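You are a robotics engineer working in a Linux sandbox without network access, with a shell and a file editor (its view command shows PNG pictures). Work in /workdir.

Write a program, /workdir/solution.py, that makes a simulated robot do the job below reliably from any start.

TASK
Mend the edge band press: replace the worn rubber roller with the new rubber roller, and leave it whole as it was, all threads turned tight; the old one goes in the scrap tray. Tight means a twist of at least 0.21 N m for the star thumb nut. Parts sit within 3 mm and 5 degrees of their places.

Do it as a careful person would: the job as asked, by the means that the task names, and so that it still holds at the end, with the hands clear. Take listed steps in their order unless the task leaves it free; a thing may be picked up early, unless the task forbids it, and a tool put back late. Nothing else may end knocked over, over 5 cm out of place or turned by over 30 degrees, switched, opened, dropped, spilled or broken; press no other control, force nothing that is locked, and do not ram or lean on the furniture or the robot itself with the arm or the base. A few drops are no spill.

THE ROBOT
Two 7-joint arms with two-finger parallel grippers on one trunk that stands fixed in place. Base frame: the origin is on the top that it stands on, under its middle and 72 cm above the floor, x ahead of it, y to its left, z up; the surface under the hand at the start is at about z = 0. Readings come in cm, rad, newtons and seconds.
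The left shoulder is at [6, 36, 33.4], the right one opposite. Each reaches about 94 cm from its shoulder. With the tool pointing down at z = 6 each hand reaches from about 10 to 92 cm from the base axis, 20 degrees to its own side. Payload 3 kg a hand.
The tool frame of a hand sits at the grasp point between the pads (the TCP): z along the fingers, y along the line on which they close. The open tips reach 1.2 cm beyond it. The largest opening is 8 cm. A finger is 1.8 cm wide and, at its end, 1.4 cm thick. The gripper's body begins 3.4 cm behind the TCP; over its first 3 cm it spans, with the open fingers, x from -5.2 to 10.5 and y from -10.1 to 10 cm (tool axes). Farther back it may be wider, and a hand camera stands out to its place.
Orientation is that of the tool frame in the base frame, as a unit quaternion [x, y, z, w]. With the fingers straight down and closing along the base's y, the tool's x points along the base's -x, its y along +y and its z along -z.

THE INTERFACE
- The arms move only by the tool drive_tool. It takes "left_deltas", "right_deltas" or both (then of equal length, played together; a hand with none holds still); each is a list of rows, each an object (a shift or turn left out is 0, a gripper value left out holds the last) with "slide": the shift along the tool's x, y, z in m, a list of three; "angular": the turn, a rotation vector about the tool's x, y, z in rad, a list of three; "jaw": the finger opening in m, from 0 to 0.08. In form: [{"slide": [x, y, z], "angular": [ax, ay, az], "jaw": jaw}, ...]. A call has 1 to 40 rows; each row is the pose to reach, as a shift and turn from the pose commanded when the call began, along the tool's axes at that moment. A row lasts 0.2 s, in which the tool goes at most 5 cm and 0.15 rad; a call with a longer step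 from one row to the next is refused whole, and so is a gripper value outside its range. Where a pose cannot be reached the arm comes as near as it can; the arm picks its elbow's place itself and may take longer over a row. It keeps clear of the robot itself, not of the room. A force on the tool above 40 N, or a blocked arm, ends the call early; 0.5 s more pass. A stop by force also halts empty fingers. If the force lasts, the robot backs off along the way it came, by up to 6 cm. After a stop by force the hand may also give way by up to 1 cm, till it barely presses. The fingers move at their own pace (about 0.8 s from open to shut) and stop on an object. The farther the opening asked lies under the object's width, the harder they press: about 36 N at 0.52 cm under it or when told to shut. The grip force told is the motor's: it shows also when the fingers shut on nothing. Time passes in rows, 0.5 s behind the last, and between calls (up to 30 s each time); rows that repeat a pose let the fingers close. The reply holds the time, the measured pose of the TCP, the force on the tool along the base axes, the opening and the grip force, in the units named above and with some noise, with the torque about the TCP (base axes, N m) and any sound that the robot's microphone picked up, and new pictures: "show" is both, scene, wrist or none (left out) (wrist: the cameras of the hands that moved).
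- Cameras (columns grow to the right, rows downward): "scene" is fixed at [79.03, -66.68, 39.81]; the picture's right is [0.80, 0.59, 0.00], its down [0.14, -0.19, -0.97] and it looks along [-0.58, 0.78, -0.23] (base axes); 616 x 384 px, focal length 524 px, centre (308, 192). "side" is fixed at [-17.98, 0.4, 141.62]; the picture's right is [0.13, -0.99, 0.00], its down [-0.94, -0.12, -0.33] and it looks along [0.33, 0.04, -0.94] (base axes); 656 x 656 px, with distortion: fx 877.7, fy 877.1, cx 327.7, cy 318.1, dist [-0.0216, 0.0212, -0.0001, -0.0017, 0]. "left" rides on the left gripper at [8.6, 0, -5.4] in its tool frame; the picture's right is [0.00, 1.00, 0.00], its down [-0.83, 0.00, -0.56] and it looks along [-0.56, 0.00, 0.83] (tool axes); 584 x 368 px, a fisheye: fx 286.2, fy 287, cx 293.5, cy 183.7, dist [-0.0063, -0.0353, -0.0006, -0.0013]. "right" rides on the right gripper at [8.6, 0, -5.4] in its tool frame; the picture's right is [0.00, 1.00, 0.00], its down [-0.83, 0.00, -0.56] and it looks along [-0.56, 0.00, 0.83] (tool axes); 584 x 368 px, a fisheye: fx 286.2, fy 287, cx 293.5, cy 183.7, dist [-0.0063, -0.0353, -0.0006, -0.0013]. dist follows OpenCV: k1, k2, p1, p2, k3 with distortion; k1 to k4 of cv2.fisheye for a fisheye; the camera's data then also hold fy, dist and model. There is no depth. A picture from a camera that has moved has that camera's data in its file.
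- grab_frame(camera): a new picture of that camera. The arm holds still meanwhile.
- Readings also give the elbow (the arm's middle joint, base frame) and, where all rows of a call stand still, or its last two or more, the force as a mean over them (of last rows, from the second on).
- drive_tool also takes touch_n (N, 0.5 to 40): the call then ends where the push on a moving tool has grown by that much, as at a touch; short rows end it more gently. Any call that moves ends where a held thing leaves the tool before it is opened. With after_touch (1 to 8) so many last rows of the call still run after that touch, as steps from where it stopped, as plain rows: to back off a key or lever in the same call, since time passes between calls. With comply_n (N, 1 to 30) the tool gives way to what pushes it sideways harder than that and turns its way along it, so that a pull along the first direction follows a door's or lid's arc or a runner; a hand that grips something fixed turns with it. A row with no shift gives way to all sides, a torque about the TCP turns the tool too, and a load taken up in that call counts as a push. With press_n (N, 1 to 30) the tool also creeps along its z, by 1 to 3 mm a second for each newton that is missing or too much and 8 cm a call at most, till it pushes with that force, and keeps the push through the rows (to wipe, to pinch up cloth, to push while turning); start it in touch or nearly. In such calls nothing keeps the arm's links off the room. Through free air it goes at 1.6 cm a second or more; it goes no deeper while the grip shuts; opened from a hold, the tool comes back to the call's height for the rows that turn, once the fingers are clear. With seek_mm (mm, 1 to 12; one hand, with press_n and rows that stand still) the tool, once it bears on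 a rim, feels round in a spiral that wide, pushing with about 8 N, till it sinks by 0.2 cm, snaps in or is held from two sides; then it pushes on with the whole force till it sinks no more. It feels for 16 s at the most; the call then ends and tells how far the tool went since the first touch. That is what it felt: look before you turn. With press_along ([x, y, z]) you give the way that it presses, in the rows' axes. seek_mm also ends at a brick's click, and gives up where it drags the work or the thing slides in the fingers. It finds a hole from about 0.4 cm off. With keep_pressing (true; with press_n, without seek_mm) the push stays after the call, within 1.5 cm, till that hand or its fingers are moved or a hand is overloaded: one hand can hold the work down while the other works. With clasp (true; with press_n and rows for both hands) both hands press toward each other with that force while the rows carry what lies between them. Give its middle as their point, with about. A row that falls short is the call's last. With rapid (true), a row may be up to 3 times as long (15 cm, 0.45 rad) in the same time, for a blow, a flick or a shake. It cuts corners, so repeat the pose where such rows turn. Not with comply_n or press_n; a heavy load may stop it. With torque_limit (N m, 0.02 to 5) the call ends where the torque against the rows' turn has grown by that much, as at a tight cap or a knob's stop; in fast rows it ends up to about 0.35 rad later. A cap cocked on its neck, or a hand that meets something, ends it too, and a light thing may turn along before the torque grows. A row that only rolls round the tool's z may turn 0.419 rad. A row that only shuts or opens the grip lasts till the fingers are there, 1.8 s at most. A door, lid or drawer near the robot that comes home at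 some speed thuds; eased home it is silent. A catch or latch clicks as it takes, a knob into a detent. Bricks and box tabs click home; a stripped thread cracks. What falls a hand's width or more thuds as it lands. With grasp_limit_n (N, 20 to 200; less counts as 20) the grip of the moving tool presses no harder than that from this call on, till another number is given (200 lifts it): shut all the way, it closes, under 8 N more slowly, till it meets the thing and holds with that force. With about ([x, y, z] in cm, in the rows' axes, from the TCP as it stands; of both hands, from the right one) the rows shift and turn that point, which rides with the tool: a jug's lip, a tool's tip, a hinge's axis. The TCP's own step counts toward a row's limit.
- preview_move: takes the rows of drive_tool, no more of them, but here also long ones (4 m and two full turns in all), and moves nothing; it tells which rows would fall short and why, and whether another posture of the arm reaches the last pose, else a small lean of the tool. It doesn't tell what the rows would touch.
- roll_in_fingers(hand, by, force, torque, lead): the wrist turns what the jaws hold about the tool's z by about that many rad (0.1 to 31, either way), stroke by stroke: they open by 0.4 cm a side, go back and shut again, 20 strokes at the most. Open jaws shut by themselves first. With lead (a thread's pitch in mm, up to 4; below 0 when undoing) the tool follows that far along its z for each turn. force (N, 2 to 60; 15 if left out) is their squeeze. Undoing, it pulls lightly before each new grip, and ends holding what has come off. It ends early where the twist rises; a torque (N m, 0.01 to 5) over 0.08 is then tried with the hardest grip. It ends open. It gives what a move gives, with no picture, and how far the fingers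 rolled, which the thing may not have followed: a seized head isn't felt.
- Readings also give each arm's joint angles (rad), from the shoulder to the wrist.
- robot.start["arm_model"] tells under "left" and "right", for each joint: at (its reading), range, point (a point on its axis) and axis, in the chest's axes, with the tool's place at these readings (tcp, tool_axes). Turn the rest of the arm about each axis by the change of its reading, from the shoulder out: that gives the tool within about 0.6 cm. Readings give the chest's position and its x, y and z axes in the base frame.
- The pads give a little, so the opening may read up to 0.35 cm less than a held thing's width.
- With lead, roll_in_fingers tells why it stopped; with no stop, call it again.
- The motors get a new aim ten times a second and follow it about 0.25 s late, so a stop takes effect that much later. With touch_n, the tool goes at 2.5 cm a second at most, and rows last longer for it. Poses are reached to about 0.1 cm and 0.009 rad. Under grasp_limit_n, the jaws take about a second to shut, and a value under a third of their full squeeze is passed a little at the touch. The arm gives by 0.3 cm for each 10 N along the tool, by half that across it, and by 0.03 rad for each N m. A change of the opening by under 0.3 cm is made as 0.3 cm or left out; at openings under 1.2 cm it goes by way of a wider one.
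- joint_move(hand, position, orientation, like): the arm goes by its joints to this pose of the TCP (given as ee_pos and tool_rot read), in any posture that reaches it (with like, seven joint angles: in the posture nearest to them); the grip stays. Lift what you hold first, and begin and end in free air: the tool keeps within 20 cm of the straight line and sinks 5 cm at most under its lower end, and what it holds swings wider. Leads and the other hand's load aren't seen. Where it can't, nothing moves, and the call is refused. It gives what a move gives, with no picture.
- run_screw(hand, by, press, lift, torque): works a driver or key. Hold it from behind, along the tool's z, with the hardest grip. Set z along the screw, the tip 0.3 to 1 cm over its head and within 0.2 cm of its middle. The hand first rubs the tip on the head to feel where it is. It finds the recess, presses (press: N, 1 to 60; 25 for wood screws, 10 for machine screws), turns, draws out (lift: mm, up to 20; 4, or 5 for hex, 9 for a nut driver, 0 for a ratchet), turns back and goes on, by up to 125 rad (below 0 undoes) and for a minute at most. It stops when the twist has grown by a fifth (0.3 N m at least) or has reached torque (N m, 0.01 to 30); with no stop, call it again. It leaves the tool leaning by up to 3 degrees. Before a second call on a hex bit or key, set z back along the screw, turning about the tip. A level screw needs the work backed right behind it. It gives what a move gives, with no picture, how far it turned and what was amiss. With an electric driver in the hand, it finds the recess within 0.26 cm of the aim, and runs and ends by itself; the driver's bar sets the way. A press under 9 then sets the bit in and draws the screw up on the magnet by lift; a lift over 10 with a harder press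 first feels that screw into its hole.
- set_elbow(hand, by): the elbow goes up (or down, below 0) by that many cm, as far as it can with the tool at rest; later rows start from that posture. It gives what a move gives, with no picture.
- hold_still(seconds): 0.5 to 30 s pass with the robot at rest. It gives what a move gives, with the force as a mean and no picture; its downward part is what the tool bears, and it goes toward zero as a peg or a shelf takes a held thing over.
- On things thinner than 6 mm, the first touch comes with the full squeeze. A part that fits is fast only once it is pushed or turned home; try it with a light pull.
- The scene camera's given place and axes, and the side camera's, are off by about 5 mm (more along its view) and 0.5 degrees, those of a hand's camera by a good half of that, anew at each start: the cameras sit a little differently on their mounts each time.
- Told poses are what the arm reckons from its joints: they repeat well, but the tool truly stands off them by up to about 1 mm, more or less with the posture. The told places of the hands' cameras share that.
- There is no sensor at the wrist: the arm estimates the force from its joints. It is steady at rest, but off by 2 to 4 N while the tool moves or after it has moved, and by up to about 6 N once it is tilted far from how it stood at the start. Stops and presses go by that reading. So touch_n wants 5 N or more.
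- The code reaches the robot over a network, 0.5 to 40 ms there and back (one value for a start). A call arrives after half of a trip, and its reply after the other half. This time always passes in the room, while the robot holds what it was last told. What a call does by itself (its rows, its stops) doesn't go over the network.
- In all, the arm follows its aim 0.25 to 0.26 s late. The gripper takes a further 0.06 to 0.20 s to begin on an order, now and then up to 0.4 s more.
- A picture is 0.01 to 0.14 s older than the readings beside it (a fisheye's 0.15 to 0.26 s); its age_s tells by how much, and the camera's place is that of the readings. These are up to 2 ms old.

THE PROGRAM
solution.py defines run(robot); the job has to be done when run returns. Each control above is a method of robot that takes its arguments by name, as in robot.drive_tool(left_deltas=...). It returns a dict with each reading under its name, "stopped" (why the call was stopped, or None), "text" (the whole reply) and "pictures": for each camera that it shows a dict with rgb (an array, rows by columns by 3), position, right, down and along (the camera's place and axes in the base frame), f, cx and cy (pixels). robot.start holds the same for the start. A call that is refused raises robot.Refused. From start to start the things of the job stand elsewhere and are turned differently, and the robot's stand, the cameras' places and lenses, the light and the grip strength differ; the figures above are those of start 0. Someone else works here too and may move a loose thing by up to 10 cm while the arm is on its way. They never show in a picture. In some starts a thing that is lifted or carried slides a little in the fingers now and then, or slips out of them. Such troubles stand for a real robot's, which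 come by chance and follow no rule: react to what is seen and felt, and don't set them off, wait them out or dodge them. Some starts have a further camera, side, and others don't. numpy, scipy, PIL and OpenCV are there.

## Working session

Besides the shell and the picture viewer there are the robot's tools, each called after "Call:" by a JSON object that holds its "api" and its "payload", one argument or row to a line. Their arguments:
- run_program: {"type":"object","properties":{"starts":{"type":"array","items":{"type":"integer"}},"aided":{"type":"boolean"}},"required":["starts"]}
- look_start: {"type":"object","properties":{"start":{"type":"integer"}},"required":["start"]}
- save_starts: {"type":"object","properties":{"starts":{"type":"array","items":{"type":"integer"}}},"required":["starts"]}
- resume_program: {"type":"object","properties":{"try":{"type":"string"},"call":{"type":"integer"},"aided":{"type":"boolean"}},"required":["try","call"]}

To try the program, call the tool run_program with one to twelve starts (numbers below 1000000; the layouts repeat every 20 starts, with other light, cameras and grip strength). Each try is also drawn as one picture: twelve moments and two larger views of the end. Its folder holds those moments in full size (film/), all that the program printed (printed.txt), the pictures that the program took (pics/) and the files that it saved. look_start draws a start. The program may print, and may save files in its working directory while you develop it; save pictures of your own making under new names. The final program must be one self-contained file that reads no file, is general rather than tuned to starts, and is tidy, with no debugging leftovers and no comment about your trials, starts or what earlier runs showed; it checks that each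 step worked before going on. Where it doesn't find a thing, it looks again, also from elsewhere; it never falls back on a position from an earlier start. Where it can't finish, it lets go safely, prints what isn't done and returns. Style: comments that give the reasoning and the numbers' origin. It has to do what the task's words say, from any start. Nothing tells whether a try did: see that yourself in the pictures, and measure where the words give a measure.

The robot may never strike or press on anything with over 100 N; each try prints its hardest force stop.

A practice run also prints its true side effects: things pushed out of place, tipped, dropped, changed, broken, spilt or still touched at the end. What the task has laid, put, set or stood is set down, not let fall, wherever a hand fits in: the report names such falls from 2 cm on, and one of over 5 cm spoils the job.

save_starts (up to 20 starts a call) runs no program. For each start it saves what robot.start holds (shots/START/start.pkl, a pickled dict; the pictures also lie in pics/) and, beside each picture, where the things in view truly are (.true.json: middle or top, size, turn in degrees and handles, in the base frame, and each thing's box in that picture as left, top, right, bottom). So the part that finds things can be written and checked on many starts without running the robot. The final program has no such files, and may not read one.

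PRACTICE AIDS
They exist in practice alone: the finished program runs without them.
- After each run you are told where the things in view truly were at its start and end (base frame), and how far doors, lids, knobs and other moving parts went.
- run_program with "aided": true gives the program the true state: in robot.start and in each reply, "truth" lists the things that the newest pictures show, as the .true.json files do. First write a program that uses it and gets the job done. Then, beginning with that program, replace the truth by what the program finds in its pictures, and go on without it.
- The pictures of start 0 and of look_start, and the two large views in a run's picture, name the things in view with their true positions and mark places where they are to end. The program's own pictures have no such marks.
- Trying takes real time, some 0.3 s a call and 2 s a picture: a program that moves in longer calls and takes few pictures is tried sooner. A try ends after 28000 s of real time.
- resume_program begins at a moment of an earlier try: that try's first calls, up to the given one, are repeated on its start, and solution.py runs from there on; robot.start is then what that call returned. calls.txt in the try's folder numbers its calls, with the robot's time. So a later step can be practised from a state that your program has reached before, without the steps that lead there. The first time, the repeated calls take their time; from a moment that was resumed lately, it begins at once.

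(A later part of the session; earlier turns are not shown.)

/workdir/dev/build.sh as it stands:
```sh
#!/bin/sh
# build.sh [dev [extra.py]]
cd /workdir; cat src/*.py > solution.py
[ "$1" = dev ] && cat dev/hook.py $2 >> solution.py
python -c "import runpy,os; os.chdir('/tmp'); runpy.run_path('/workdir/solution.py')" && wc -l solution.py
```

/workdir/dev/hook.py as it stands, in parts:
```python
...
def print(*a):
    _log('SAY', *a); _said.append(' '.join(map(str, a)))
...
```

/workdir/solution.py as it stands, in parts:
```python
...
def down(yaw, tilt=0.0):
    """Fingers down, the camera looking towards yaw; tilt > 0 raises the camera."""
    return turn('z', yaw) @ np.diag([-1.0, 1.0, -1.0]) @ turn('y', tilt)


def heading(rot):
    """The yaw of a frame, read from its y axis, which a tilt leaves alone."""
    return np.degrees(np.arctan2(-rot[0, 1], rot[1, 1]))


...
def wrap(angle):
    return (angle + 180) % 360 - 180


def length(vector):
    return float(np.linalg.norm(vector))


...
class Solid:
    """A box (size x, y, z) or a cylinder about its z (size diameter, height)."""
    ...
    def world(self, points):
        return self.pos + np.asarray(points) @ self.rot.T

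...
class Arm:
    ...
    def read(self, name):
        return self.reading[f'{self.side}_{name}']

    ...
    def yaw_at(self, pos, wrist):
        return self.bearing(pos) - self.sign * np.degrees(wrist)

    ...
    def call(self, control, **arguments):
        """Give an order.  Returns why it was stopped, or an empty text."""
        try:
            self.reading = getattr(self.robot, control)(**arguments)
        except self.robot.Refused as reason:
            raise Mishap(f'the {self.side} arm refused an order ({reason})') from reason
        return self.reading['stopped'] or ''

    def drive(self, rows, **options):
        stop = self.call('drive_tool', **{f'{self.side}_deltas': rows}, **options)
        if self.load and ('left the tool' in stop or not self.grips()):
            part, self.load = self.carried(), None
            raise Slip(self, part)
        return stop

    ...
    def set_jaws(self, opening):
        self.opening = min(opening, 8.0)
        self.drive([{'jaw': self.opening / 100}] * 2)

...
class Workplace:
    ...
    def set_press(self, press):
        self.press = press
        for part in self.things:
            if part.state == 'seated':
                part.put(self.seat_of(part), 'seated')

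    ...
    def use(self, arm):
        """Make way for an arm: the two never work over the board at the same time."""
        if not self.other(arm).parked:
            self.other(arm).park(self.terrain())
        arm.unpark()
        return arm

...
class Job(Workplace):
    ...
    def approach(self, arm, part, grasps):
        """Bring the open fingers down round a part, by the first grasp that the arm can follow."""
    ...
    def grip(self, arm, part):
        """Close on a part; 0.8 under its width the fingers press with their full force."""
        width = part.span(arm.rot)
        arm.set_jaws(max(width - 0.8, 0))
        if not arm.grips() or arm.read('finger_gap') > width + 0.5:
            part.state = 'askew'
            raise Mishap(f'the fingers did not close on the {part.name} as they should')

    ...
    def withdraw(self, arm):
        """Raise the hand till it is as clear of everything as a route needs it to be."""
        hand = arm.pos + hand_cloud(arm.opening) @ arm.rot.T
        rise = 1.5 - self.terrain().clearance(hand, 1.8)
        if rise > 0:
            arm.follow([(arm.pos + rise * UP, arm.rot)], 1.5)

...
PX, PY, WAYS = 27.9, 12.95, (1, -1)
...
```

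Call:
{"api": "resume_program", "payload": {
  "try": "030_start102",
  "call": 613,
  "aided": true
}}

```text
start 102: the program ran to its end; ended at 1255 s after 95 calls; force stops 0; side effects: none; picture: runs/031_start102/film.png
truly, at the start (base frame, cm): steel roller middle [27.9, 18.0, 6.8], turned -90.0 degrees; steel roller middle [27.9, 8.0, 6.8], turned -90.0 degrees; new rubber roller middle [19.8, -5.6, 3.8], turned -106.0 degrees; brass collar middle [27.9, 13.0, 8.8], turned -90.0 degrees; roller yoke middle [27.9, 13.0, 9.8], turned -90.0 degrees; finger guard middle [27.9, 13.0, 12.3], turned -90.0 degrees; star thumb nut middle [27.9, 22.8, 13.6], turned -90.0 degrees; star thumb nut middle [27.9, 3.2, 13.6], turned -90.0 degrees; worn rubber roller middle [27.9, 13.0, 6.2], turned -90.0 degrees; scrap top [28.9, -19.0, 2.2], turned -90.0 degrees; press leaflet middle [64.4, 35.5, 13.3], turned -90.0 degrees; lid middle [81.0, 11.0, 23.6], turned 70.0 degrees; hinge leaflet middle [64.4, -9.5, 13.3], turned -90.0 degrees; white spirit bottle middle [81.0, 11.0, 12.2], turned 70.0 degrees
truly, at the end (base frame, cm): steel roller middle [27.9, 17.9, 6.8], turned -90.0 degrees; steel roller middle [27.9, 8.0, 6.8], turned -90.0 degrees; new rubber roller middle [27.9, 13.0, 6.2], turned -86.0 degrees; brass collar middle [27.9, 13.0, 8.8], turned -90.0 degrees; roller yoke middle [27.9, 13.0, 9.8], turned -90.0 degrees; finger guard middle [27.8, 13.0, 12.3], turned -90.0 degrees; star thumb nut middle [27.9, 22.7, 13.6], turned -105.0 degrees; star thumb nut middle [27.9, 3.1, 13.6], turned -121.0 degrees; worn rubber roller middle [28.8, -19.2, 4.2], turned -111.0 degrees; scrap top [28.9, -19.0, 2.2], turned -90.0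 degrees; press base middle [27.4, 12.9, 7.8], turned -90.0 degrees; press job board middle [36.9, 13.0, 1.9], turned -90.0 degrees; press leaflet middle [64.4, 35.5, 13.3], turned -90.0 degrees; scrap tray middle [28.9, -19.0, 3.6], turned -90.0 degrees
tighter hand/nut/torque -0.7/-1.0/0.12 -1.8/-2.0/0.00 -2.8/-2.0/0.17 -4.0/-3.0/0.17 -5.2/-4.0/0.00 -6.4/-4.0/-0.02 -7.7/-5.0/0.20 -8.8/-5.0/0.20 -10.0/-6.0/-0.03 -11.1/-6.0/0.16 -12.3/-6.0/0.15 -13.5/-6.0/-0.08
looser hand/nut/torque 0.7/0.0/-0.05 2.0/1.0/-0.18 2.9/2.0/-0.17 4.3/3.0/-0.09 5.2/4.0/0.11 6.6/5.0/0.00 7.7/6.0/0.14 8.8/7.0/0.02 9.9/8.0/0.12 11.2/9.0/0.00 12.6/10.0/-0.07 13.5/11.0/0.05
```

```bash
cd /workdir; cat > dev/exp_tight.py <<'EOF'

def run(robot):
    job = Job(robot)
    arm = job.right
    job.left.parked = PARKED; arm.parked = PARKED
    for part in (*job.stack[:-1], job.new): part.state = 'seated'
    job.set_press(Solid((0, 0), (PX, PY, 0), np.eye(3)))
    for nut, way in zip(job.nuts, WAYS):
        pos = nut.world([0, 0, nut.grip - nut.half[2]])
        job.approach(job.use(arm), nut, [(pos, down(arm.yaw_at(pos, -0.8)), 4.6)])
        def yaw():
            t = [t for t in robot.grab_frame(camera='right')['truth'] if t['name'] == 'star thumb nut']
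            return min(t, key=lambda t: length(np.array(t['centre']) - nut.pos))['yaw']
        y0 = yaw()
        print('tighter' if way > 0 else 'looser', y0)
        for limit in LIMITS:
            job.grip(arm, nut)
            y1, h0 = yaw(), heading(arm.rot)
            stop = arm.drive([{'angular': [0, 0, way * 0.01 * k]} for k in range(1, 41)], torque_limit=limit)
            print('  limit', limit, 'hand %.1f nut at grip %.0f, after %.0f' % (wrap(heading(arm.rot) - h0), wrap(y1 - y0), wrap(yaw() - y0)), 'gap', arm.read('finger_gap'), 'Tz', arm.read('wrist_torque')[2], stop[:60])
            arm.set_jaws(4.7)
        if way > 0:
            stop = arm.call('roll_in_fingers', hand='right', by=2, force=30, lead=1.25, torque=0.33)
            print('  roll', wrap(yaw() - y0), arm.reading['fingers rolled'], stop)
        arm.set_jaws(4.7); job.withdraw(arm)
EOF
(cat src/*.py; echo "PX, PY, WAYS, PARKED, LIMITS = 27.9, 12.95, (1, -1), True, (0.1, 0.15, 0.21, 0.21, 0.27, 0.33, 0.4)"; cat dev/exp_tight.py) > solution.py
```

```text
(no output)
```

Call:
{"api": "resume_program", "payload": {
  "try": "030_start102",
  "call": 613,
  "aided": true
}}

```text
start 102: the program ran to its end; ended at 1277 s after 91 calls; force stops 0; side effects: none; picture: runs/032_start102/film.png
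truly, at the start (base frame, cm): steel roller middle [27.9, 18.0, 6.8], turned -90.0 degrees; steel roller middle [27.9, 8.0, 6.8], turned -90.0 degrees; new rubber roller middle [19.8, -5.6, 3.8], turned -106.0 degrees; brass collar middle [27.9, 13.0, 8.8], turned -90.0 degrees; roller yoke middle [27.9, 13.0, 9.8], turned -90.0 degrees; finger guard middle [27.9, 13.0, 12.3], turned -90.0 degrees; star thumb nut middle [27.9, 22.8, 13.6], turned -90.0 degrees; star thumb nut middle [27.9, 3.2, 13.6], turned -90.0 degrees; worn rubber roller middle [27.9, 13.0, 6.2], turned -90.0 degrees; scrap top [28.9, -19.0, 2.2], turned -90.0 degrees; press leaflet middle [64.4, 35.5, 13.3], turned -90.0 degrees; lid middle [81.0, 11.0, 23.6], turned 70.0 degrees; hinge leaflet middle [64.4, -9.5, 13.3], turned -90.0 degrees; white spirit bottle middle [81.0, 11.0, 12.2], turned 70.0 degrees
truly, at the end (base frame, cm): steel roller middle [27.9, 17.9, 6.8], turned -90.0 degrees; steel roller middle [27.9, 8.0, 6.8], turned -90.0 degrees; new rubber roller middle [27.9, 13.0, 6.2], turned -86.0 degrees; brass collar middle [27.9, 13.0, 8.8], turned -90.0 degrees; roller yoke middle [27.9, 13.0, 9.8], turned -90.0 degrees; finger guard middle [27.8, 13.0, 12.3], turned -90.0 degrees; star thumb nut middle [27.9, 22.7, 13.6], turned -71.0 degrees; star thumb nut middle [27.9, 3.1, 13.6], turned -118.0 degrees; worn rubber roller middle [28.8, -19.2, 4.2], turned -111.0 degrees; scrap top [28.9, -19.0, 2.2], turned -90.0 degrees; press base middle [27.4, 12.9, 7.8], turned -90.0 degrees; press job board middle [36.9, 13.0, 1.9], turned -90.0 degrees; press leaflet middle [64.4, 35.5, 13.3], turned -90.0 degrees; scrap tray middle [28.9, -19.0, 3.6], turned -90.0 degrees
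tighter -114.0
  limit 0.1 hand -0.2 nut at grip 0, after -1 gap 3.06 Tz 0.11 stopped in row 2 (right hand): the torque grew by the amount
  limit 0.15 hand 0.0 nut at grip -1, after -1 gap 3.06 Tz 0.16 stopped in row 2 (right hand): the torque grew by the amount
  limit 0.21 hand 0.0 nut at grip -1, after -1 gap 3.06 Tz 0.15 stopped in row 3 (right hand): the torque grew by the amount
  limit 0.21 hand 0.0 nut at grip -1, after -1 gap 3.06 Tz 0.1 stopped in row 2 (right hand): the torque grew by the amount
  limit 0.27 hand 0.0 nut at grip -1, after -1 gap 3.06 Tz -0.01 stopped in row 3 (right hand): the torque grew by the amount
  limit 0.33 hand -0.5 nut at grip -1, after -1 gap 3.06 Tz -0.06 stopped in row 4 (right hand): the torque grew by the amount
  limit 0.4 hand -0.7 nut at grip -1, after -2 gap 3.06 Tz 0.13 stopped in row 4 (right hand): the torque grew by the amount
  roll -4.0 0.017 the twist at the wrist rose to the torque asked for
looser -116.0
  limit 0.1 hand 0.2 nut at grip 0, after 0 gap 3.09 Tz -0.01 stopped in row 3 (right hand): the torque grew by the amount
  limit 0.15 hand 0.6 nut at grip 0, after 0 gap 3.09 Tz 0.09 stopped in row 3 (right hand): the torque grew by the amount
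  limit 0.21 hand 0.3 nut at grip 0, after 1 gap 3.08 Tz -0.04 stopped in row 3 (right hand): the torque grew by the amount
  limit 0.21 hand 0.1 nut at grip 1, after 1 gap 3.08 Tz -0.03 stopped in row 3 (right hand): the torque grew by the amount
  limit 0.27 hand 0.2 nut at grip 1, after 1 gap 3.08 Tz -0.01 stopped in row 3 (right hand): the torque grew by the amount
  limit 0.33 hand 22.6 nut at grip 1, after 22 gap 3.09 Tz -0.22 
  limit 0.4 hand 22.6 nut at grip 23, after 45 gap 3.09 Tz -0.12
```

```bash
cd /workdir; (cat src/*.py; echo "PX, PY, WAYS, PARKED, LIMITS = 27.9, 13.0, (1, -1), False, (0.1, 0.15, 0.21, 0.21, 0.27, 0.33, 0.4)"; cat dev/exp_tight.py) > solution.py
```

```text
(no output)
```

Call:
{"api": "resume_program", "payload": {
  "try": "030_start102",
  "call": 2,
  "aided": true
}}

```text
start 102: the program ran to its end; ended at 156 s after 95 calls; force stops 0; side effects: none; picture: runs/033_start102/film.png
truly, at the start (base frame, cm): steel roller middle [27.9, 18.0, 6.8], turned -90.0 degrees; steel roller middle [27.9, 8.0, 6.8], turned -90.0 degrees; new rubber roller middle [19.8, -5.6, 3.8], turned -106.0 degrees; brass collar middle [27.9, 13.0, 8.8], turned -90.0 degrees; roller yoke middle [27.9, 13.0, 9.8], turned -90.0 degrees; finger guard middle [27.9, 13.0, 12.3], turned -90.0 degrees; star thumb nut middle [27.9, 22.8, 13.6], turned -90.0 degrees; star thumb nut middle [27.9, 3.2, 13.6], turned -90.0 degrees; worn rubber roller middle [27.9, 13.0, 6.2], turned -90.0 degrees; scrap top [28.9, -19.0, 2.2], turned -90.0 degrees; press leaflet middle [64.4, 35.5, 13.3], turned -90.0 degrees; lid middle [81.0, 11.0, 23.6], turned 70.0 degrees; hinge leaflet middle [64.4, -9.5, 13.3], turned -90.0 degrees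; white spirit bottle middle [81.0, 11.0, 12.2], turned 70.0 degrees
truly, at the end (base frame, cm): steel roller middle [27.9, 18.0, 6.8], turned -90.0 degrees; steel roller middle [27.9, 8.0, 6.8], turned -90.0 degrees; new rubber roller middle [19.8, -5.6, 3.8], turned -106.0 degrees; brass collar middle [27.9, 13.0, 8.8], turned -90.0 degrees; roller yoke middle [27.9, 13.0, 9.8], turned -90.0 degrees; finger guard middle [27.9, 13.0, 12.3], turned -90.0 degrees; star thumb nut middle [27.9, 22.8, 13.6], turned 50.0 degrees; star thumb nut middle [27.9, 3.2, 13.6], turned -112.0 degrees; worn rubber roller middle [27.9, 13.0, 6.2], turned -90.0 degrees; scrap top [28.9, -19.0, 2.2], turned -90.0 degrees; press base middle [27.4, 13.0, 7.8], turned -90.0 degrees; press job board middle [36.9, 13.0, 1.9], turned -90.0 degrees; press leaflet middle [64.4, 35.5, 13.3], turned -90.0 degrees; scrap tray middle [28.9, -19.0, 3.6], turned -90.0 degrees
tighter -90.0
  limit 0.1 hand -0.3 nut at grip 0, after 0 gap 3.06 Tz -0.16 stopped in row 2 (right hand): the torque grew by the amount
  limit 0.15 hand -3.7 nut at grip 0, after -4 gap 3.06 Tz -0.17 stopped in row 8 (right hand): the torque grew by the amount
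  limit 0.21 hand -4.7 nut at grip -4, after -8 gap 3.06 Tz -0.16 stopped in row 10 (right hand): the torque grew by the amoun
  limit 0.21 hand -0.6 nut at grip -8, after -9 gap 3.06 Tz -0.18 stopped in row 4 (right hand): the torque grew by the amount
  limit 0.27 hand -1.0 nut at grip -9, after -10 gap 3.06 Tz -0.18 stopped in row 4 (right hand): the torque grew by the amount
  limit 0.33 hand -4.9 nut at grip -10, after -14 gap 3.06 Tz -0.01 stopped in row 11 (right hand): the torque grew by the amoun
  limit 0.4 hand -5.8 nut at grip -14, after -20 gap 3.06 Tz -0.06 stopped in row 12 (right hand): the torque grew by the amoun
  roll -22.0 0.017 the twist at the wrist rose to the torque asked for
looser -90.0
  limit 0.1 hand 0.9 nut at grip 0, after 1 gap 3.11 Tz 0.02 stopped in row 3 (right hand): the torque grew by the amount
  limit 0.15 hand 22.5 nut at grip 1, after 24 gap 3.11 Tz -0.02 
  limit 0.21 hand 23.0 nut at grip 24, after 47 gap 3.11 Tz 0.1 
  limit 0.21 hand 22.9 nut at grip 47, after 69 gap 3.11 Tz -0.02 
  limit 0.27 hand 22.6 nut at grip 70, after 93 gap 3.11 Tz 0.01 
  limit 0.33 hand 22.7 nut at grip 94, after 116 gap 3.11 Tz -0.02 
  limit 0.4 hand 23.0 nut at grip 116, after 140 gap 3.11 Tz -0.05
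```

```bash
cd /workdir; sed -i "s/, 'gap', arm.read('finger_gap'), 'Tz', arm.read('wrist_torque')\[2\], stop\[:60\])/, 'torque stop' if 'torque' in stop else 'no stop')/; s/        if way > 0:/        if False:/" dev/exp_tight.py; tail -qn1 runs/030_start10[047]/calls.txt; (cat src/*.py; echo "PX, PY, WAYS, PARKED, LIMITS = 27.9, 3.0, (1, 1), True, (0.21, 0.3)"; cat dev/exp_tight.py) > solution.py
```

```text
650 1225.9 s joint_move
615 1175.3 s joint_move
631 1211.7 s joint_move
```

Call:
{"api": "resume_program", "payload": {
  "try": "030_start107",
  "call": 631,
  "aided": true
}}

```text
start 107: the program ran to its end; ended at 1254 s after 39 calls; force stops 1, the hardest at 40 N; side effects: none; picture: runs/034_start107/film.png
truly, at the start (base frame, cm): steel roller middle [27.9, 8.0, 6.8], turned -90.0 degrees; steel roller middle [27.9, -2.0, 6.8], turned -90.0 degrees; new rubber roller middle [15.2, -18.4, 2.2], turned 94.0 degrees; brass collar middle [27.9, 3.0, 8.8], turned -90.0 degrees; roller yoke middle [27.9, 3.0, 9.8], turned -90.0 degrees; spacer sleeve middle [27.9, 12.8, 11.1], turned -90.0 degrees; spacer sleeve middle [27.9, -6.8, 11.1], turned -90.0 degrees; finger guard middle [27.9, 3.0, 12.3], turned -90.0 degrees; star thumb nut middle [27.9, 12.8, 13.6], turned -90.0 degrees; star thumb nut middle [27.9, -6.8, 13.6], turned -90.0 degrees; worn rubber roller middle [27.9, 3.0, 6.2], turned -90.0 degrees; scrap top [29.9, -21.3, 2.2], turned 6.0 degrees; lid middle [81.0, 1.0, 23.6], turned 70.0 degrees; press leaflet middle [64.4, 25.5, 13.3], turned -90.0 degrees; hinge leaflet middle [64.4, -19.5, 13.3], turned -90.0 degrees; white spirit bottle middle [81.0, 1.0, 12.2], turned 70.0 degrees
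truly, at the end (base frame, cm): steel roller middle [27.9, 8.0, 6.8], turned -90.0 degrees; steel roller middle [27.9, -2.0, 6.8], turned -90.0 degrees; new rubber roller middle [27.9, 3.0, 6.2], turned -83.0 degrees; brass collar middle [27.9, 3.0, 8.8], turned -90.0 degrees; roller yoke middle [28.0, 3.0, 9.8], turned -90.0 degrees; spacer sleeve middle [27.9, 12.9, 11.1], turned -80.0 degrees; spacer sleeve middle [27.9, -6.7, 11.1], turned -109.0 degrees; finger guard middle [27.9, 3.0, 12.3], turned -90.0 degrees; star thumb nut middle [27.9, 12.8, 13.6], turned -122.0 degrees; star thumb nut middle [27.9, -6.8, 13.6], turned -110.0 degrees; worn rubber roller middle [30.0, -22.0, 4.2], turned -90.0 degrees; scrap top [30.0, -21.3, 2.2], turned 6.0 degrees; press base middle [27.4, 3.0, 7.8], turned -90.0 degrees; press job board middle [36.9, 3.0, 1.9], turned -90.0 degrees; scrap tray middle [30.0, -21.3, 3.6], turned 6.0 degrees; press leaflet middle [64.4, 25.5, 13.3], turned -90.0 degrees
tighter -111.0
  limit 0.21 hand -0.7 nut at grip 0, after 0 torque stop
  limit 0.3 hand -0.3 nut at grip 1, after 0 torque stop
tighter -122.0
  limit 0.21 hand -7.3 nut at grip 0, after 0 torque stop
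  limit 0.3 hand -0.3 nut at grip 0, after 0 torque stop
```

```bash
cd /workdir; (cat src/*.py; echo "PX, PY, WAYS, PARKED, LIMITS = 22.8, 8.0, (1, 1), True, (0.21, 0.3)"; cat dev/exp_tight.py) > solution.py
```

```text
(no output)
```

Call:
{"api": "resume_program", "payload": {
  "try": "030_start100",
  "call": 650,
  "aided": true
}}

```text
start 100: the program ran to its end; ended at 1263 s after 39 calls; force stops 0; side effects: none; picture: runs/035_start100/film.png
truly, at the start (base frame, cm): steel roller middle [22.9, 13.0, 6.8], turned -90.0 degrees; steel roller middle [22.9, 3.0, 6.8], turned -90.0 degrees; new rubber roller middle [15.7, -11.3, 3.8], turned 124.0 degrees; brass collar middle [22.9, 8.0, 8.8], turned -90.0 degrees; roller yoke middle [22.9, 8.0, 9.8], turned -90.0 degrees; spacer sleeve middle [22.9, 17.8, 11.1], turned -90.0 degrees; spacer sleeve middle [22.9, -1.8, 11.1], turned -90.0 degrees; finger guard middle [22.9, 8.0, 12.3], turned -90.0 degrees; star thumb nut middle [22.9, 17.8, 13.6], turned -90.0 degrees; star thumb nut middle [22.9, -1.8, 13.6], turned -90.0 degrees; worn rubber roller middle [22.9, 8.0, 6.2], turned -90.0 degrees; scrap top [23.9, -24.0, 2.2], turned -90.0 degrees; hinge leaflet middle [59.4, -14.5, 13.3], turned -90.0 degrees; press leaflet middle [59.4, 30.5, 13.3], turned -90.0 degrees; lid middle [76.0, 6.0, 23.6], turned 70.0 degrees
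truly, at the end (base frame, cm): steel roller middle [22.8, 13.0, 6.8], turned -90.0 degrees; steel roller middle [22.8, 3.0, 6.8], turned -90.0 degrees; new rubber roller middle [22.8, 8.0, 6.2], turned 144.0 degrees; brass collar middle [22.8, 8.0, 8.8], turned -60.0 degrees; roller yoke middle [22.8, 7.9, 9.8], turned -90.0 degrees; spacer sleeve middle [22.9, 17.8, 11.1], turned -149.0 degrees; spacer sleeve middle [22.8, -1.8, 11.1], turned -40.0 degrees; finger guard middle [22.8, 8.0, 12.3], turned -90.0 degrees; star thumb nut middle [22.8, 17.8, 13.6], turned -39.0 degrees; star thumb nut middle [22.8, -1.8, 13.6], turned -90.0 degrees; worn rubber roller middle [23.9, -23.9, 4.2], turned -90.0 degrees; press base middle [22.3, 8.0, 7.8], turned -90.0 degrees; press job board middle [31.9, 8.0, 1.9], turned -90.0 degrees; press leaflet middle [59.4, 30.5, 13.3], turned -90.0 degrees; scrap tray middle [23.9, -24.1, 3.6], turned -90.0 degrees
tighter -90.0
  limit 0.21 hand -1.7 nut at grip 0, after 0 torque stop
  limit 0.3 hand -3.1 nut at grip 0, after 0 torque stop
tighter -38.0
  limit 0.21 hand -0.3 nut at grip 0, after -1 torque stop
  limit 0.3 hand -0.8 nut at grip -1, after -1 torque stop
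```

```bash
cd /workdir; (cat src/*.py; echo "PX, PY, WAYS, PARKED, LIMITS = 27.85, 8.0, (1, 1), True, (0.21, 0.3)"; cat dev/exp_tight.py) > solution.py
```

```text
(no output)
```

Call:
{"api": "resume_program", "payload": {
  "try": "030_start104",
  "call": 615,
  "aided": true
}}

```text
start 104: the program ran to its end; ended at 1222 s after 39 calls; force stops 0; side effects: none; picture: runs/036_start104/film.png
truly, at the start (base frame, cm): steel roller middle [27.9, 13.0, 6.8], turned -90.0 degrees; steel roller middle [27.9, 3.0, 6.8], turned -90.0 degrees; new rubber roller middle [32.5, -12.5, 3.8], turned -171.0 degrees; brass collar middle [27.9, 8.0, 8.8], turned -90.0 degrees; roller yoke middle [27.9, 8.0, 9.8], turned -90.0 degrees; finger guard middle [27.9, 8.0, 12.3], turned -90.0 degrees; star thumb nut middle [27.9, 17.8, 13.6], turned -90.0 degrees; star thumb nut middle [27.9, -1.8, 13.6], turned -90.0 degrees; worn rubber roller middle [27.9, 8.0, 6.2], turned -90.0 degrees; scrap top [28.9, -24.0, 2.2], turned -90.0 degrees; press leaflet middle [64.4, 30.5, 13.3], turned -90.0 degrees; hinge leaflet middle [64.4, -14.5, 13.3], turned -90.0 degrees; lid middle [81.0, 6.0, 23.6], turned 70.0 degrees; white spirit bottle middle [81.0, 6.0, 12.2], turned 70.0 degrees
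truly, at the end (base frame, cm): steel roller middle [27.9, 13.0, 6.8], turned -90.0 degrees; steel roller middle [27.8, 3.0, 6.8], turned -90.0 degrees; new rubber roller middle [27.8, 8.0, 6.2], turned 174.0 degrees; brass collar middle [27.8, 8.0, 8.8], turned -75.0 degrees; roller yoke middle [27.9, 8.0, 9.8], turned -90.0 degrees; finger guard middle [27.8, 8.0, 12.3], turned -90.0 degrees; star thumb nut middle [27.9, 17.8, 13.6], turned -78.0 degrees; star thumb nut middle [27.8, -1.8, 13.6], turned -108.0 degrees; worn rubber roller middle [29.2, -23.9, 4.2], turned -119.0 degrees; scrap top [28.9, -24.0, 2.2], turned -90.0 degrees; press base middle [27.4, 8.0, 7.8], turned -90.0 degrees; press job board middle [36.9, 8.0, 1.9], turned -90.0 degrees; press leaflet middle [64.4, 30.5, 13.3], turned -90.0 degrees; scrap tray middle [28.9, -24.0, 3.6], turned -90.0 degrees
tighter -107.0
  limit 0.21 hand -0.3 nut at grip 0, after 0 torque stop
  limit 0.3 hand -17.7 nut at grip 0, after -1 torque stop
tighter -78.0
  limit 0.21 hand -0.0 nut at grip 0, after 0 torque stop
  limit 0.3 hand 0.0 nut at grip 0, after 0 torque stop
```

```bash
cd /workdir; dev/build.sh; cmp solution.py dev/final_030.py && echo same as tried
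```

```text
1965 solution.py
same as tried
```

Call:
{"api": "run_program", "payload": {
  "starts": [110,111,112,113,114,115,116,117,118,119],
  "aided": false
}}

```text
start 110: the program ran to its end; ended at 1136 s after 581 calls; force stops 0; side effects: none; picture: runs/037_start110/film.png
truly, at the start (base frame, cm): steel roller middle [27.9, 18.0, 6.8], turned -90.0 degrees; steel roller middle [27.9, 8.0, 6.8], turned -90.0 degrees; new rubber roller middle [22.8, -9.0, 3.8], turned -108.0 degrees; brass collar middle [27.9, 13.0, 8.8], turned -90.0 degrees; roller yoke middle [27.9, 13.0, 9.8], turned -90.0 degrees; finger guard middle [27.9, 13.0, 12.3], turned -90.0 degrees; star thumb nut middle [27.9, 22.8, 13.6], turned -90.0 degrees; star thumb nut middle [27.9, 3.2, 13.6], turned -90.0 degrees; worn rubber roller middle [27.9, 13.0, 6.2], turned -90.0 degrees; scrap top [28.9, -19.0, 2.2], turned -90.0 degrees; press leaflet middle [64.4, 35.5, 13.3], turned -90.0 degrees; hinge leaflet middle [64.4, -9.5, 13.3], turned -90.0 degrees; lid middle [81.0, 11.0, 23.6], turned 70.0 degrees; press job board middle [36.9, 13.0, 1.9], turned -90.0 degrees; white spirit bottle middle [81.0, 11.0, 12.2], turned 70.0 degrees
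truly, at the end (base frame, cm): steel roller middle [27.8, 18.0, 6.8], turned -90.0 degrees; steel roller middle [27.8, 8.0, 6.8], turned -90.0 degrees; new rubber roller middle [27.8, 12.9, 6.2], turned -127.0 degrees; brass collar middle [27.8, 13.0, 8.8], turned -77.0 degrees; roller yoke middle [27.7, 12.9, 9.8], turned -90.0 degrees; spacer sleeve middle [27.8, 3.2, 11.1], turned 11.0 degrees; finger guard middle [27.8, 12.9, 12.3], turned -90.0 degrees; star thumb nut middle [27.8, 22.8, 13.6], turned 26.0 degrees; star thumb nut middle [27.8, 3.2, 13.6], turned -117.0 degrees; worn rubber roller middle [29.2, -19.1, 4.2], turned -119.0 degrees; scrap top [28.9, -19.1, 2.2], turned -90.0 degrees
The press is mended, and the worn roller is in the scrap tray.

start 111: the program ran to its end; ended at 1350 s after 779 calls; force stops 0; side effects: none; picture: runs/037_start111/film.png
truly, at the start (base frame, cm): steel roller middle [27.9, 18.0, 6.8], turned -90.0 degrees; steel roller middle [27.9, 8.0, 6.8], turned -90.0 degrees; new rubber roller middle [29.9, -4.7, 3.8], turned -95.0 degrees; brass collar middle [27.9, 13.0, 8.8], turned -90.0 degrees; roller yoke middle [27.9, 13.0, 9.8], turned -90.0 degrees; finger guard middle [27.9, 13.0, 12.3], turned -90.0 degrees; star thumb nut middle [27.9, 22.8, 13.6], turned -90.0 degrees; star thumb nut middle [27.9, 3.2, 13.6], turned -90.0 degrees; worn rubber roller middle [27.9, 13.0, 6.2], turned -90.0 degrees; scrap top [28.9, -19.0, 2.2], turned -90.0 degrees; hinge leaflet middle [64.4, -9.5, 13.3], turned -90.0 degrees; lid middle [81.0, 11.0, 23.6], turned 70.0 degrees; white spirit bottle middle [81.0, 11.0, 12.2], turned 70.0 degrees; press leaflet middle [64.4, 35.5, 13.3], turned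 -90.0 degrees; press job board middle [36.9, 13.0, 1.9], turned -90.0 degrees
truly, at the end (base frame, cm): steel roller middle [27.9, 18.0, 6.8], turned -90.0 degrees; steel roller middle [27.9, 8.0, 6.8], turned -90.0 degrees; new rubber roller middle [27.9, 13.0, 6.2], turned -115.0 degrees; brass collar middle [28.0, 13.0, 8.8], turned -140.0 degrees; roller yoke middle [28.0, 13.0, 9.8], turned -90.0 degrees; spacer sleeve middle [28.0, 3.2, 11.1], turned -59.0 degrees; finger guard middle [28.0, 13.0, 12.3], turned -90.0 degrees; star thumb nut middle [27.9, 22.8, 13.6], turned -35.0 degrees; star thumb nut middle [27.9, 3.2, 13.6], turned -6.0 degrees; worn rubber roller middle [29.0, -19.1, 4.2], turned -70.0 degrees; scrap top [29.0, -19.0, 2.2], turned -90.0 degrees
Trying again, as the yoke slipped out of the fingers.
Trying again, as the yoke slipped out of the fingers.
The press is mended, and the worn roller is in the scrap tray.

start 112: the program ran to its end; ended at 1221 s after 666 calls; force stops 0; side effects: none; picture: runs/037_start112/film.png
truly, at the start (base frame, cm): steel roller middle [27.9, 18.0, 6.8], turned -90.0 degrees; steel roller middle [27.9, 8.0, 6.8], turned -90.0 degrees; new rubber roller middle [33.3, -4.7, 3.8], turned 143.0 degrees; brass collar middle [27.9, 13.0, 8.8], turned -90.0 degrees; roller yoke middle [27.9, 13.0, 9.8], turned -90.0 degrees; finger guard middle [27.9, 13.0, 12.3], turned -90.0 degrees; star thumb nut middle [27.9, 22.8, 13.6], turned -90.0 degrees; star thumb nut middle [27.9, 3.2, 13.6], turned -90.0 degrees; worn rubber roller middle [27.9, 13.0, 6.2], turned -90.0 degrees; scrap top [28.9, -19.0, 2.2], turned -90.0 degrees; hinge leaflet middle [64.4, -9.5, 13.3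], turned -90.0 degrees; lid middle [81.0, 11.0, 23.6], turned 70.0 degrees; white spirit bottle middle [81.0, 11.0, 12.2], turned 70.0 degrees; press leaflet middle [64.4, 35.5, 13.3], turned -90.0 degrees; press base middle [27.4, 13.0, 7.8], turned -90.0 degrees; clamp screw middle [98.4, -9.5, 7.9], turned to 0.0 degrees (shut 0.0, open 1080.0)
truly, at the end (base frame, cm): steel roller middle [27.9, 18.0, 6.8], turned -90.0 degrees; steel roller middle [27.9, 8.0, 6.8], turned -90.0 degrees; new rubber roller middle [27.9, 12.9, 6.2], turned 163.0 degrees; brass collar middle [27.9, 12.9, 8.8], turned -90.0 degrees; roller yoke middle [27.9, 13.0, 9.8], turned -90.0 degrees; spacer sleeve middle [28.0, 3.2, 11.1], turned -110.0 degrees; finger guard middle [28.0, 13.0, 12.3], turned -90.0 degrees; star thumb nut middle [27.9, 22.8, 13.6], turned -136.0 degrees; star thumb nut middle [27.9, 3.2, 13.6], turned -80.0 degrees; worn rubber roller middle [28.7, -19.3, 4.2], turned -79.0 degrees; scrap top [28.9, -19.0, 2.2], turned -90.0 degrees
truly, parts that move: clamp screw turns from 0 (shut) to 1080 (open) degrees: 0 at the start, 0 to 0 on the way, 0 at the end
Trying again, as the spacer sleeve slipped out of the fingers.
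Trying again, as something is in the way of the fingers at the worn roller.
The press is mended, and the worn roller is in the scrap tray.

start 113: the program ran to its end; ended at 981 s after 560 calls; force stops 0; side effects: none; picture: runs/037_start113/film.png
truly, at the start (base frame, cm): steel roller middle [27.9, 28.0, 6.8], turned -90.0 degrees; steel roller middle [27.9, 18.0, 6.8], turned -90.0 degrees; new rubber roller middle [37.1, 18.8, 3.8], turned -66.0 degrees; brass collar middle [27.9, 23.0, 8.8], turned -90.0 degrees; roller yoke middle [27.9, 23.0, 9.8], turned -90.0 degrees; spacer sleeve middle [27.9, 32.8, 11.1], turned -90.0 degrees; spacer sleeve middle [27.9, 13.2, 11.1], turned -90.0 degrees; finger guard middle [27.9, 23.0, 12.3], turned -90.0 degrees; star thumb nut middle [27.9, 32.8, 13.6], turned -90.0 degrees; star thumb nut middle [27.9, 13.2, 13.6], turned -90.0 degrees; worn rubber roller middle [27.9, 23.0, 6.2], turned -90.0 degrees; scrap top [28.9, -9.0, 2.2], turned -90.0 degrees; hinge leaflet middle [64.4, 0.5, 13.3], turned -90.0 degrees; lid middle [81.0, 21.0, 23.6], turned 70.0 degrees; scrap tray middle [28.9, -9.0, 3.6], turned -90.0 degrees; press leaflet middle [64.4, 45.5, 13.3], turned -90.0 degrees
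truly, at the end (base frame, cm): steel roller middle [27.9, 28.0, 6.8], turned -90.0 degrees; steel roller middle [27.9, 18.0, 6.8], turned -90.0 degrees; new rubber roller middle [37.1, 18.8, 3.8], turned -66.0 degrees; brass collar middle [27.9, 23.0, 8.8], turned -90.0 degrees; roller yoke middle [27.9, 23.1, 12.5], turned -90.0 degrees; spacer sleeve middle [46.0, 3.2, 2.7], turned -90.0 degrees; spacer sleeve middle [42.9, 7.1, 2.7], turned -80.0 degrees; finger guard middle [48.0, 23.2, 2.1], turned -90.0 degrees; star thumb nut middle [40.9, 0.2, 2.9], turned 65.0 degrees; star thumb nut middle [37.9, 5.1, 2.9], turned 106.0 degrees; worn rubber roller middle [27.9, 23.0, 6.2], turned -90.0 degrees; scrap top [28.9, -9.0, 2.2], turned -90.0 degrees; lid middle [81.0, 21.0, 23.6], turned 70.0 degrees
Trying again, as the finger guard slipped out of the fingers.
Trying again, as there is no free place for the yoke.
Trying again, as there is no free place for the yoke.
Trying again, as there is no free place for the yoke.
Trying again, as there is no free place for the yoke.
Trying again, as there is no free place for the yoke.
Trying again, as there is no free place for the yoke.
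Trying again, as there is no free place for the yoke.
Trying again, as there is no free place for the yoke.
Trying again, as there is no free place for the yoke.
Trying again, as there is no free place for the yoke.
Stopped, as a step failed 10 times.  Not done: yoke taken off, brass collar taken off, worn roller put in the scrap tray, new roller put on, brass collar put on, yoke put on, spacer sleeve put on, spacer sleeve put on, finger guard put on, star nut put on, star nut put on, work inspected.

start 114: the program ran to its end; ended at 1112 s after 588 calls; force stops 0; side effects: none; picture: runs/037_start114/film.png
truly, at the start (base frame, cm): steel roller middle [27.9, 18.0, 6.8], turned -90.0 degrees; steel roller middle [27.9, 8.0, 6.8], turned -90.0 degrees; new rubber roller middle [28.2, -3.7, 3.8], turned -73.0 degrees; brass collar middle [27.9, 13.0, 8.8], turned -90.0 degrees; roller yoke middle [27.9, 13.0, 9.8], turned -90.0 degrees; spacer sleeve middle [27.9, 22.8, 11.1], turned -90.0 degrees; finger guard middle [27.9, 13.0, 12.3], turned -90.0 degrees; star thumb nut middle [27.9, 22.8, 13.6], turned -90.0 degrees; star thumb nut middle [27.9, 3.2, 13.6], turned -90.0 degrees; worn rubber roller middle [27.9, 13.0, 6.2], turned -90.0 degrees; scrap top [28.9, -19.0, 2.2], turned -90.0 degrees; press leaflet middle [64.7, 37.4, 13.3], turned -90.0 degrees; hinge leaflet middle [64.4, -9.5, 13.3], turned -90.0 degrees; lid middle [81.0, 11.0, 23.6], turned 70.0 degrees
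truly, at the end (base frame, cm): steel roller middle [27.9, 18.0, 6.8], turned -90.0 degrees; steel roller middle [27.8, 8.0, 6.8], turned -90.0 degrees; new rubber roller middle [27.8, 13.0, 6.2], turned -73.0 degrees; brass collar middle [27.8, 13.1, 8.8], turned -76.0 degrees; roller yoke middle [27.8, 13.1, 9.8], turned -90.0 degrees; spacer sleeve middle [27.8, 3.2, 11.1], turned -59.0 degrees; finger guard middle [27.8, 13.1, 12.3], turned -90.0 degrees; star thumb nut middle [27.9, 22.8, 13.6], turned -46.0 degrees; star thumb nut middle [27.8, 3.2, 13.6], turned -1.0 degrees; worn rubber roller middle [29.5, -18.9, 4.2], turned -90.0 degrees; scrap top [28.9, -19.0, 2.2], turned -90.0 degrees
The press is mended, and the worn roller is in the scrap tray.

start 115: the program ran to its end; ended at 1117 s after 589 calls; force stops 0; side effects: none; picture: runs/037_start115/film.png
truly, at the start (base frame, cm): steel roller middle [27.9, 18.0, 6.8], turned -90.0 degrees; steel roller middle [27.9, 8.0, 6.8], turned -90.0 degrees; new rubber roller middle [36.3, -3.7, 3.8], turned -101.0 degrees; brass collar middle [27.9, 13.0, 8.8], turned -90.0 degrees; roller yoke middle [27.9, 13.0, 9.8], turned -90.0 degrees; finger guard middle [27.9, 13.0, 12.3], turned -90.0 degrees; star thumb nut middle [27.9, 22.8, 13.6], turned -90.0 degrees; star thumb nut middle [27.9, 3.2, 13.6], turned -90.0 degrees; worn rubber roller middle [27.9, 13.0, 6.2], turned -90.0 degrees; scrap top [28.9, -19.0, 2.2], turned -90.0 degrees; hinge leaflet middle [64.4, -9.5, 13.3], turned -90.0 degrees; press leaflet middle [64.4, 35.5, 13.3], turned -90.0 degrees; lid middle [81.0, 11.0, 23.6], turned 70.0 degrees
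truly, at the end (base frame, cm): steel roller middle [27.9, 18.0, 6.8], turned -90.0 degrees; steel roller middle [27.9, 8.0, 6.8], turned -90.0 degrees; new rubber roller middle [28.0, 13.0, 6.2], turned -121.0 degrees; brass collar middle [28.0, 13.0, 8.8], turned -130.0 degrees; roller yoke middle [28.0, 13.1, 9.8], turned -90.0 degrees; spacer sleeve middle [28.0, 3.2, 11.1], turned -51.0 degrees; finger guard middle [28.0, 13.0, 12.3], turned -90.0 degrees; star thumb nut middle [28.0, 22.8, 13.6], turned 2.0 degrees; star thumb nut middle [27.9, 3.2, 13.6], turned -125.0 degrees; worn rubber roller middle [29.0, -19.1, 4.2], turned -100.0 degrees; scrap top [29.0, -19.0, 2.2], turned -90.0 degrees
The press is mended, and the worn roller is in the scrap tray.

start 116: the program ran to its end; ended at 1122 s after 587 calls; force stops 0; side effects: none; picture: runs/037_start116/film.png
truly, at the start (base frame, cm): steel roller middle [27.9, 18.0, 6.8], turned -90.0 degrees; steel roller middle [27.9, 8.0, 6.8], turned -90.0 degrees; new rubber roller middle [30.6, -5.4, 3.8], turned 41.0 degrees; brass collar middle [27.9, 13.0, 8.8], turned -90.0 degrees; roller yoke middle [27.9, 13.0, 9.8], turned -90.0 degrees; spacer sleeve middle [27.9, 22.8, 11.1], turned -90.0 degrees; spacer sleeve middle [27.9, 3.2, 11.1], turned -90.0 degrees; finger guard middle [27.9, 13.0, 12.3], turned -90.0 degrees; star thumb nut middle [27.9, 22.8, 13.6], turned -90.0 degrees; star thumb nut middle [27.9, 3.2, 13.6], turned -90.0 degrees; worn rubber roller middle [27.9, 13.0, 6.2], turned -90.0 degrees; scrap top [28.9, -19.0, 2.2], turned -90.0 degrees; lid middle [81.0, 11.0, 23.6], turned 70.0 degrees; hinge leaflet middle [64.4, -9.5, 13.3], turned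 -90.0 degrees; press leaflet middle [64.4, 35.5, 13.3], turned -90.0 degrees; white spirit bottle middle [81.0, 11.0, 12.2], turned 70.0 degrees
truly, at the end (base frame, cm): steel roller middle [27.9, 17.9, 6.8], turned -90.0 degrees; steel roller middle [27.9, 7.9, 6.8], turned -90.0 degrees; new rubber roller middle [27.8, 13.0, 6.2], turned 22.0 degrees; brass collar middle [27.9, 13.0, 8.8], turned -150.0 degrees; roller yoke middle [27.8, 12.9, 9.8], turned -90.0 degrees; spacer sleeve middle [27.8, 22.8, 11.1], turned -61.0 degrees; spacer sleeve middle [27.9, 3.1, 11.1], turned 0.0 degrees; finger guard middle [27.8, 12.9, 12.3], turned -90.0 degrees; star thumb nut middle [27.9, 22.7, 13.6], turned -155.0 degrees; star thumb nut middle [27.9, 3.1, 13.6], turned -108.0 degrees; worn rubber roller middle [29.1, -19.1, 4.2], turned -100.0 degrees; scrap top [28.9, -19.1, 2.2], turned -90.0 degrees
The press is mended, and the worn roller is in the scrap tray.

start 117: the program ran to its end; ended at 1228 s after 641 calls; force stops 0; side effects: none; picture: runs/037_start117/film.png
truly, at the start (base frame, cm): steel roller middle [27.9, 8.0, 6.8], turned -90.0 degrees; steel roller middle [27.9, -2.0, 6.8], turned -90.0 degrees; new rubber roller middle [34.1, -18.3, 3.8], turned -110.0 degrees; brass collar middle [27.9, 3.0, 8.8], turned -90.0 degrees; roller yoke middle [27.9, 3.0, 9.8], turned -90.0 degrees; spacer sleeve middle [27.9, 12.8, 11.1], turned -90.0 degrees; spacer sleeve middle [27.9, -6.8, 11.1], turned -90.0 degrees; finger guard middle [27.9, 3.0, 12.3], turned -90.0 degrees; star thumb nut middle [27.9, 12.8, 13.6], turned -90.0 degrees; star thumb nut middle [27.9, -6.8, 13.6], turned -90.0 degrees; worn rubber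 roller middle [27.9, 3.0, 6.2], turned -90.0 degrees; scrap top [21.1, -22.6, 2.2], turned 146.0 degrees; press leaflet middle [64.4, 25.5, 13.3], turned -90.0 degrees; lid middle [81.0, 1.0, 23.6], turned 70.0 degrees; hinge leaflet middle [64.4, -19.5, 13.3], turned -90.0 degrees; white spirit bottle middle [81.0, 1.0, 12.2], turned 70.0 degrees
truly, at the end (base frame, cm): steel roller middle [27.9, 8.0, 6.8], turned -90.0 degrees; steel roller middle [27.9, -2.0, 6.8], turned -90.0 degrees; new rubber roller middle [27.9, 3.0, 6.2], turned -90.0 degrees; brass collar middle [27.9, 3.0, 8.8], turned 91.0 degrees; roller yoke middle [27.9, 3.0, 9.8], turned -90.0 degrees; spacer sleeve middle [27.9, 12.8, 11.1], turned -10.0 degrees; spacer sleeve middle [27.8, -6.8, 11.1], turned -90.0 degrees; finger guard middle [27.9, 3.0, 12.3], turned -90.0 degrees; star thumb nut middle [27.9, 12.8, 13.6], turned -178.0 degrees; star thumb nut middle [27.9, -6.8, 13.6], turned -96.0 degrees; worn rubber roller middle [21.2, -22.6, 4.2], turned -168.0 degrees; scrap top [21.1, -22.7, 2.2], turned 146.0 degrees
Trying again, as the worn roller slipped out of the fingers.
The press is mended, and the worn roller is in the scrap tray.

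start 118: the program ran to its end; ended at 1229 s after 673 calls; force stops 0; side effects: none; picture: runs/037_start118/film.png
truly, at the start (base frame, cm): steel roller middle [27.9, 18.0, 6.8], turned -90.0 degrees; steel roller middle [27.9, 8.0, 6.8], turned -90.0 degrees; new rubber roller middle [27.8, -3.2, 3.8], turned 88.0 degrees; brass collar middle [27.9, 13.0, 8.8], turned -90.0 degrees; roller yoke middle [27.9, 13.0, 9.8], turned -90.0 degrees; spacer sleeve middle [27.9, 22.8, 11.1], turned -90.0 degrees; spacer sleeve middle [27.9, 3.2, 11.1], turned -90.0 degrees; finger guard middle [27.9, 13.0, 12.3], turned -90.0 degrees; star thumb nut middle [27.9, 22.8, 13.6], turned -90.0 degrees; star thumb nut middle [27.9, 3.2, 13.6], turned -90.0 degrees; worn rubber roller middle [27.9, 13.0, 6.2], turned -90.0 degrees; scrap top [28.9, -19.0, 2.2], turned -90.0 degrees; press leaflet middle [64.4, 35.5, 13.3], turned -90.0 degrees; hinge leaflet middle [64.4, -9.5, 13.3], turned -90.0 degrees; press job board middle [36.9, 13.0, 1.9], turned -90.0 degrees; lid middle [81.0, 11.0, 23.6], turned 70.0 degrees
truly, at the end (base frame, cm): steel roller middle [27.9, 17.9, 6.8], turned -90.0 degrees; steel roller middle [27.9, 7.9, 6.8], turned -90.0 degrees; new rubber roller middle [27.9, 12.9, 6.2], turned 108.0 degrees; brass collar middle [27.9, 13.0, 8.8], turned -80.0 degrees; roller yoke middle [27.9, 12.9, 9.8], turned -90.0 degrees; spacer sleeve middle [27.9, 22.7, 11.1], turned -70.0 degrees; spacer sleeve middle [27.9, 3.1, 11.1], turned -41.0 degrees; finger guard middle [28.0, 13.0, 12.3], turned -90.0 degrees; star thumb nut middle [27.9, 22.7, 13.6], turned -9.0 degrees; star thumb nut middle [27.9, 3.1, 13.6], turned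 -22.0 degrees; worn rubber roller middle [28.9, -19.5, 4.2], turned -79.0 degrees; scrap top [28.9, -19.0, 2.2], turned -90.0 degrees
Trying again, as the worn roller slipped out of the fingers.
Trying again, as the finger guard slipped out of the fingers.
The press is mended, and the worn roller is in the scrap tray.

start 119: the program ran to its end; ended at 1191 s after 640 calls; force stops 0; side effects: none; picture: runs/037_start119/film.png
truly, at the start (base frame, cm): steel roller middle [27.9, 18.0, 6.8], turned -90.0 degrees; steel roller middle [27.9, 8.0, 6.8], turned -90.0 degrees; new rubber roller middle [15.9, -12.2, 2.1], turned -92.0 degrees; brass collar middle [27.9, 13.0, 8.8], turned -90.0 degrees; roller yoke middle [27.9, 13.0, 9.8], turned -90.0 degrees; spacer sleeve middle [27.9, 22.8, 11.1], turned -90.0 degrees; spacer sleeve middle [27.9, 3.2, 11.1], turned -90.0 degrees; finger guard middle [27.9, 13.0, 12.3], turned -90.0 degrees; star thumb nut middle [27.9, 22.8, 13.6], turned -90.0 degrees; star thumb nut middle [27.9, 3.2, 13.6], turned -90.0 degrees; worn rubber roller middle [27.9, 13.0, 6.2], turned -90.0 degrees; scrap top [28.9, -19.0, 2.2], turned -90.0 degrees; hinge leaflet middle [64.4, -9.5, 13.3], turned -90.0 degrees; lid middle [81.0, 11.0, 23.6], turned 70.0 degrees; press leaflet middle [64.4, 35.5, 13.3], turned -90.0 degrees; white spirit bottle middle [81.0, 11.0, 12.2], turned 70.0 degrees
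truly, at the end (base frame, cm): steel roller middle [27.9, 17.9, 6.8], turned -90.0 degrees; steel roller middle [27.9, 7.9, 6.8], turned -90.0 degrees; new rubber roller middle [27.9, 12.9, 6.2], turned -95.0 degrees; brass collar middle [27.9, 12.9, 8.8], turned -50.0 degrees; roller yoke middle [27.9, 13.0, 9.8], turned -90.0 degrees; spacer sleeve middle [27.8, 22.8, 11.1], turned -49.0 degrees; spacer sleeve middle [27.9, 3.1, 11.1], turned -89.0 degrees; finger guard middle [27.9, 12.9, 12.3], turned -90.0 degrees; star thumb nut middle [27.9, 22.7, 13.6], turned 0.0 degrees; star thumb nut middle [27.9, 3.1, 13.6], turned 140.0 degrees; worn rubber roller middle [28.8, -19.1, 4.2], turned -100.0 degrees; scrap top [28.9, -19.0, 2.2], turned -90.0 degrees
The press is mended, and the worn roller is in the scrap tray.
```

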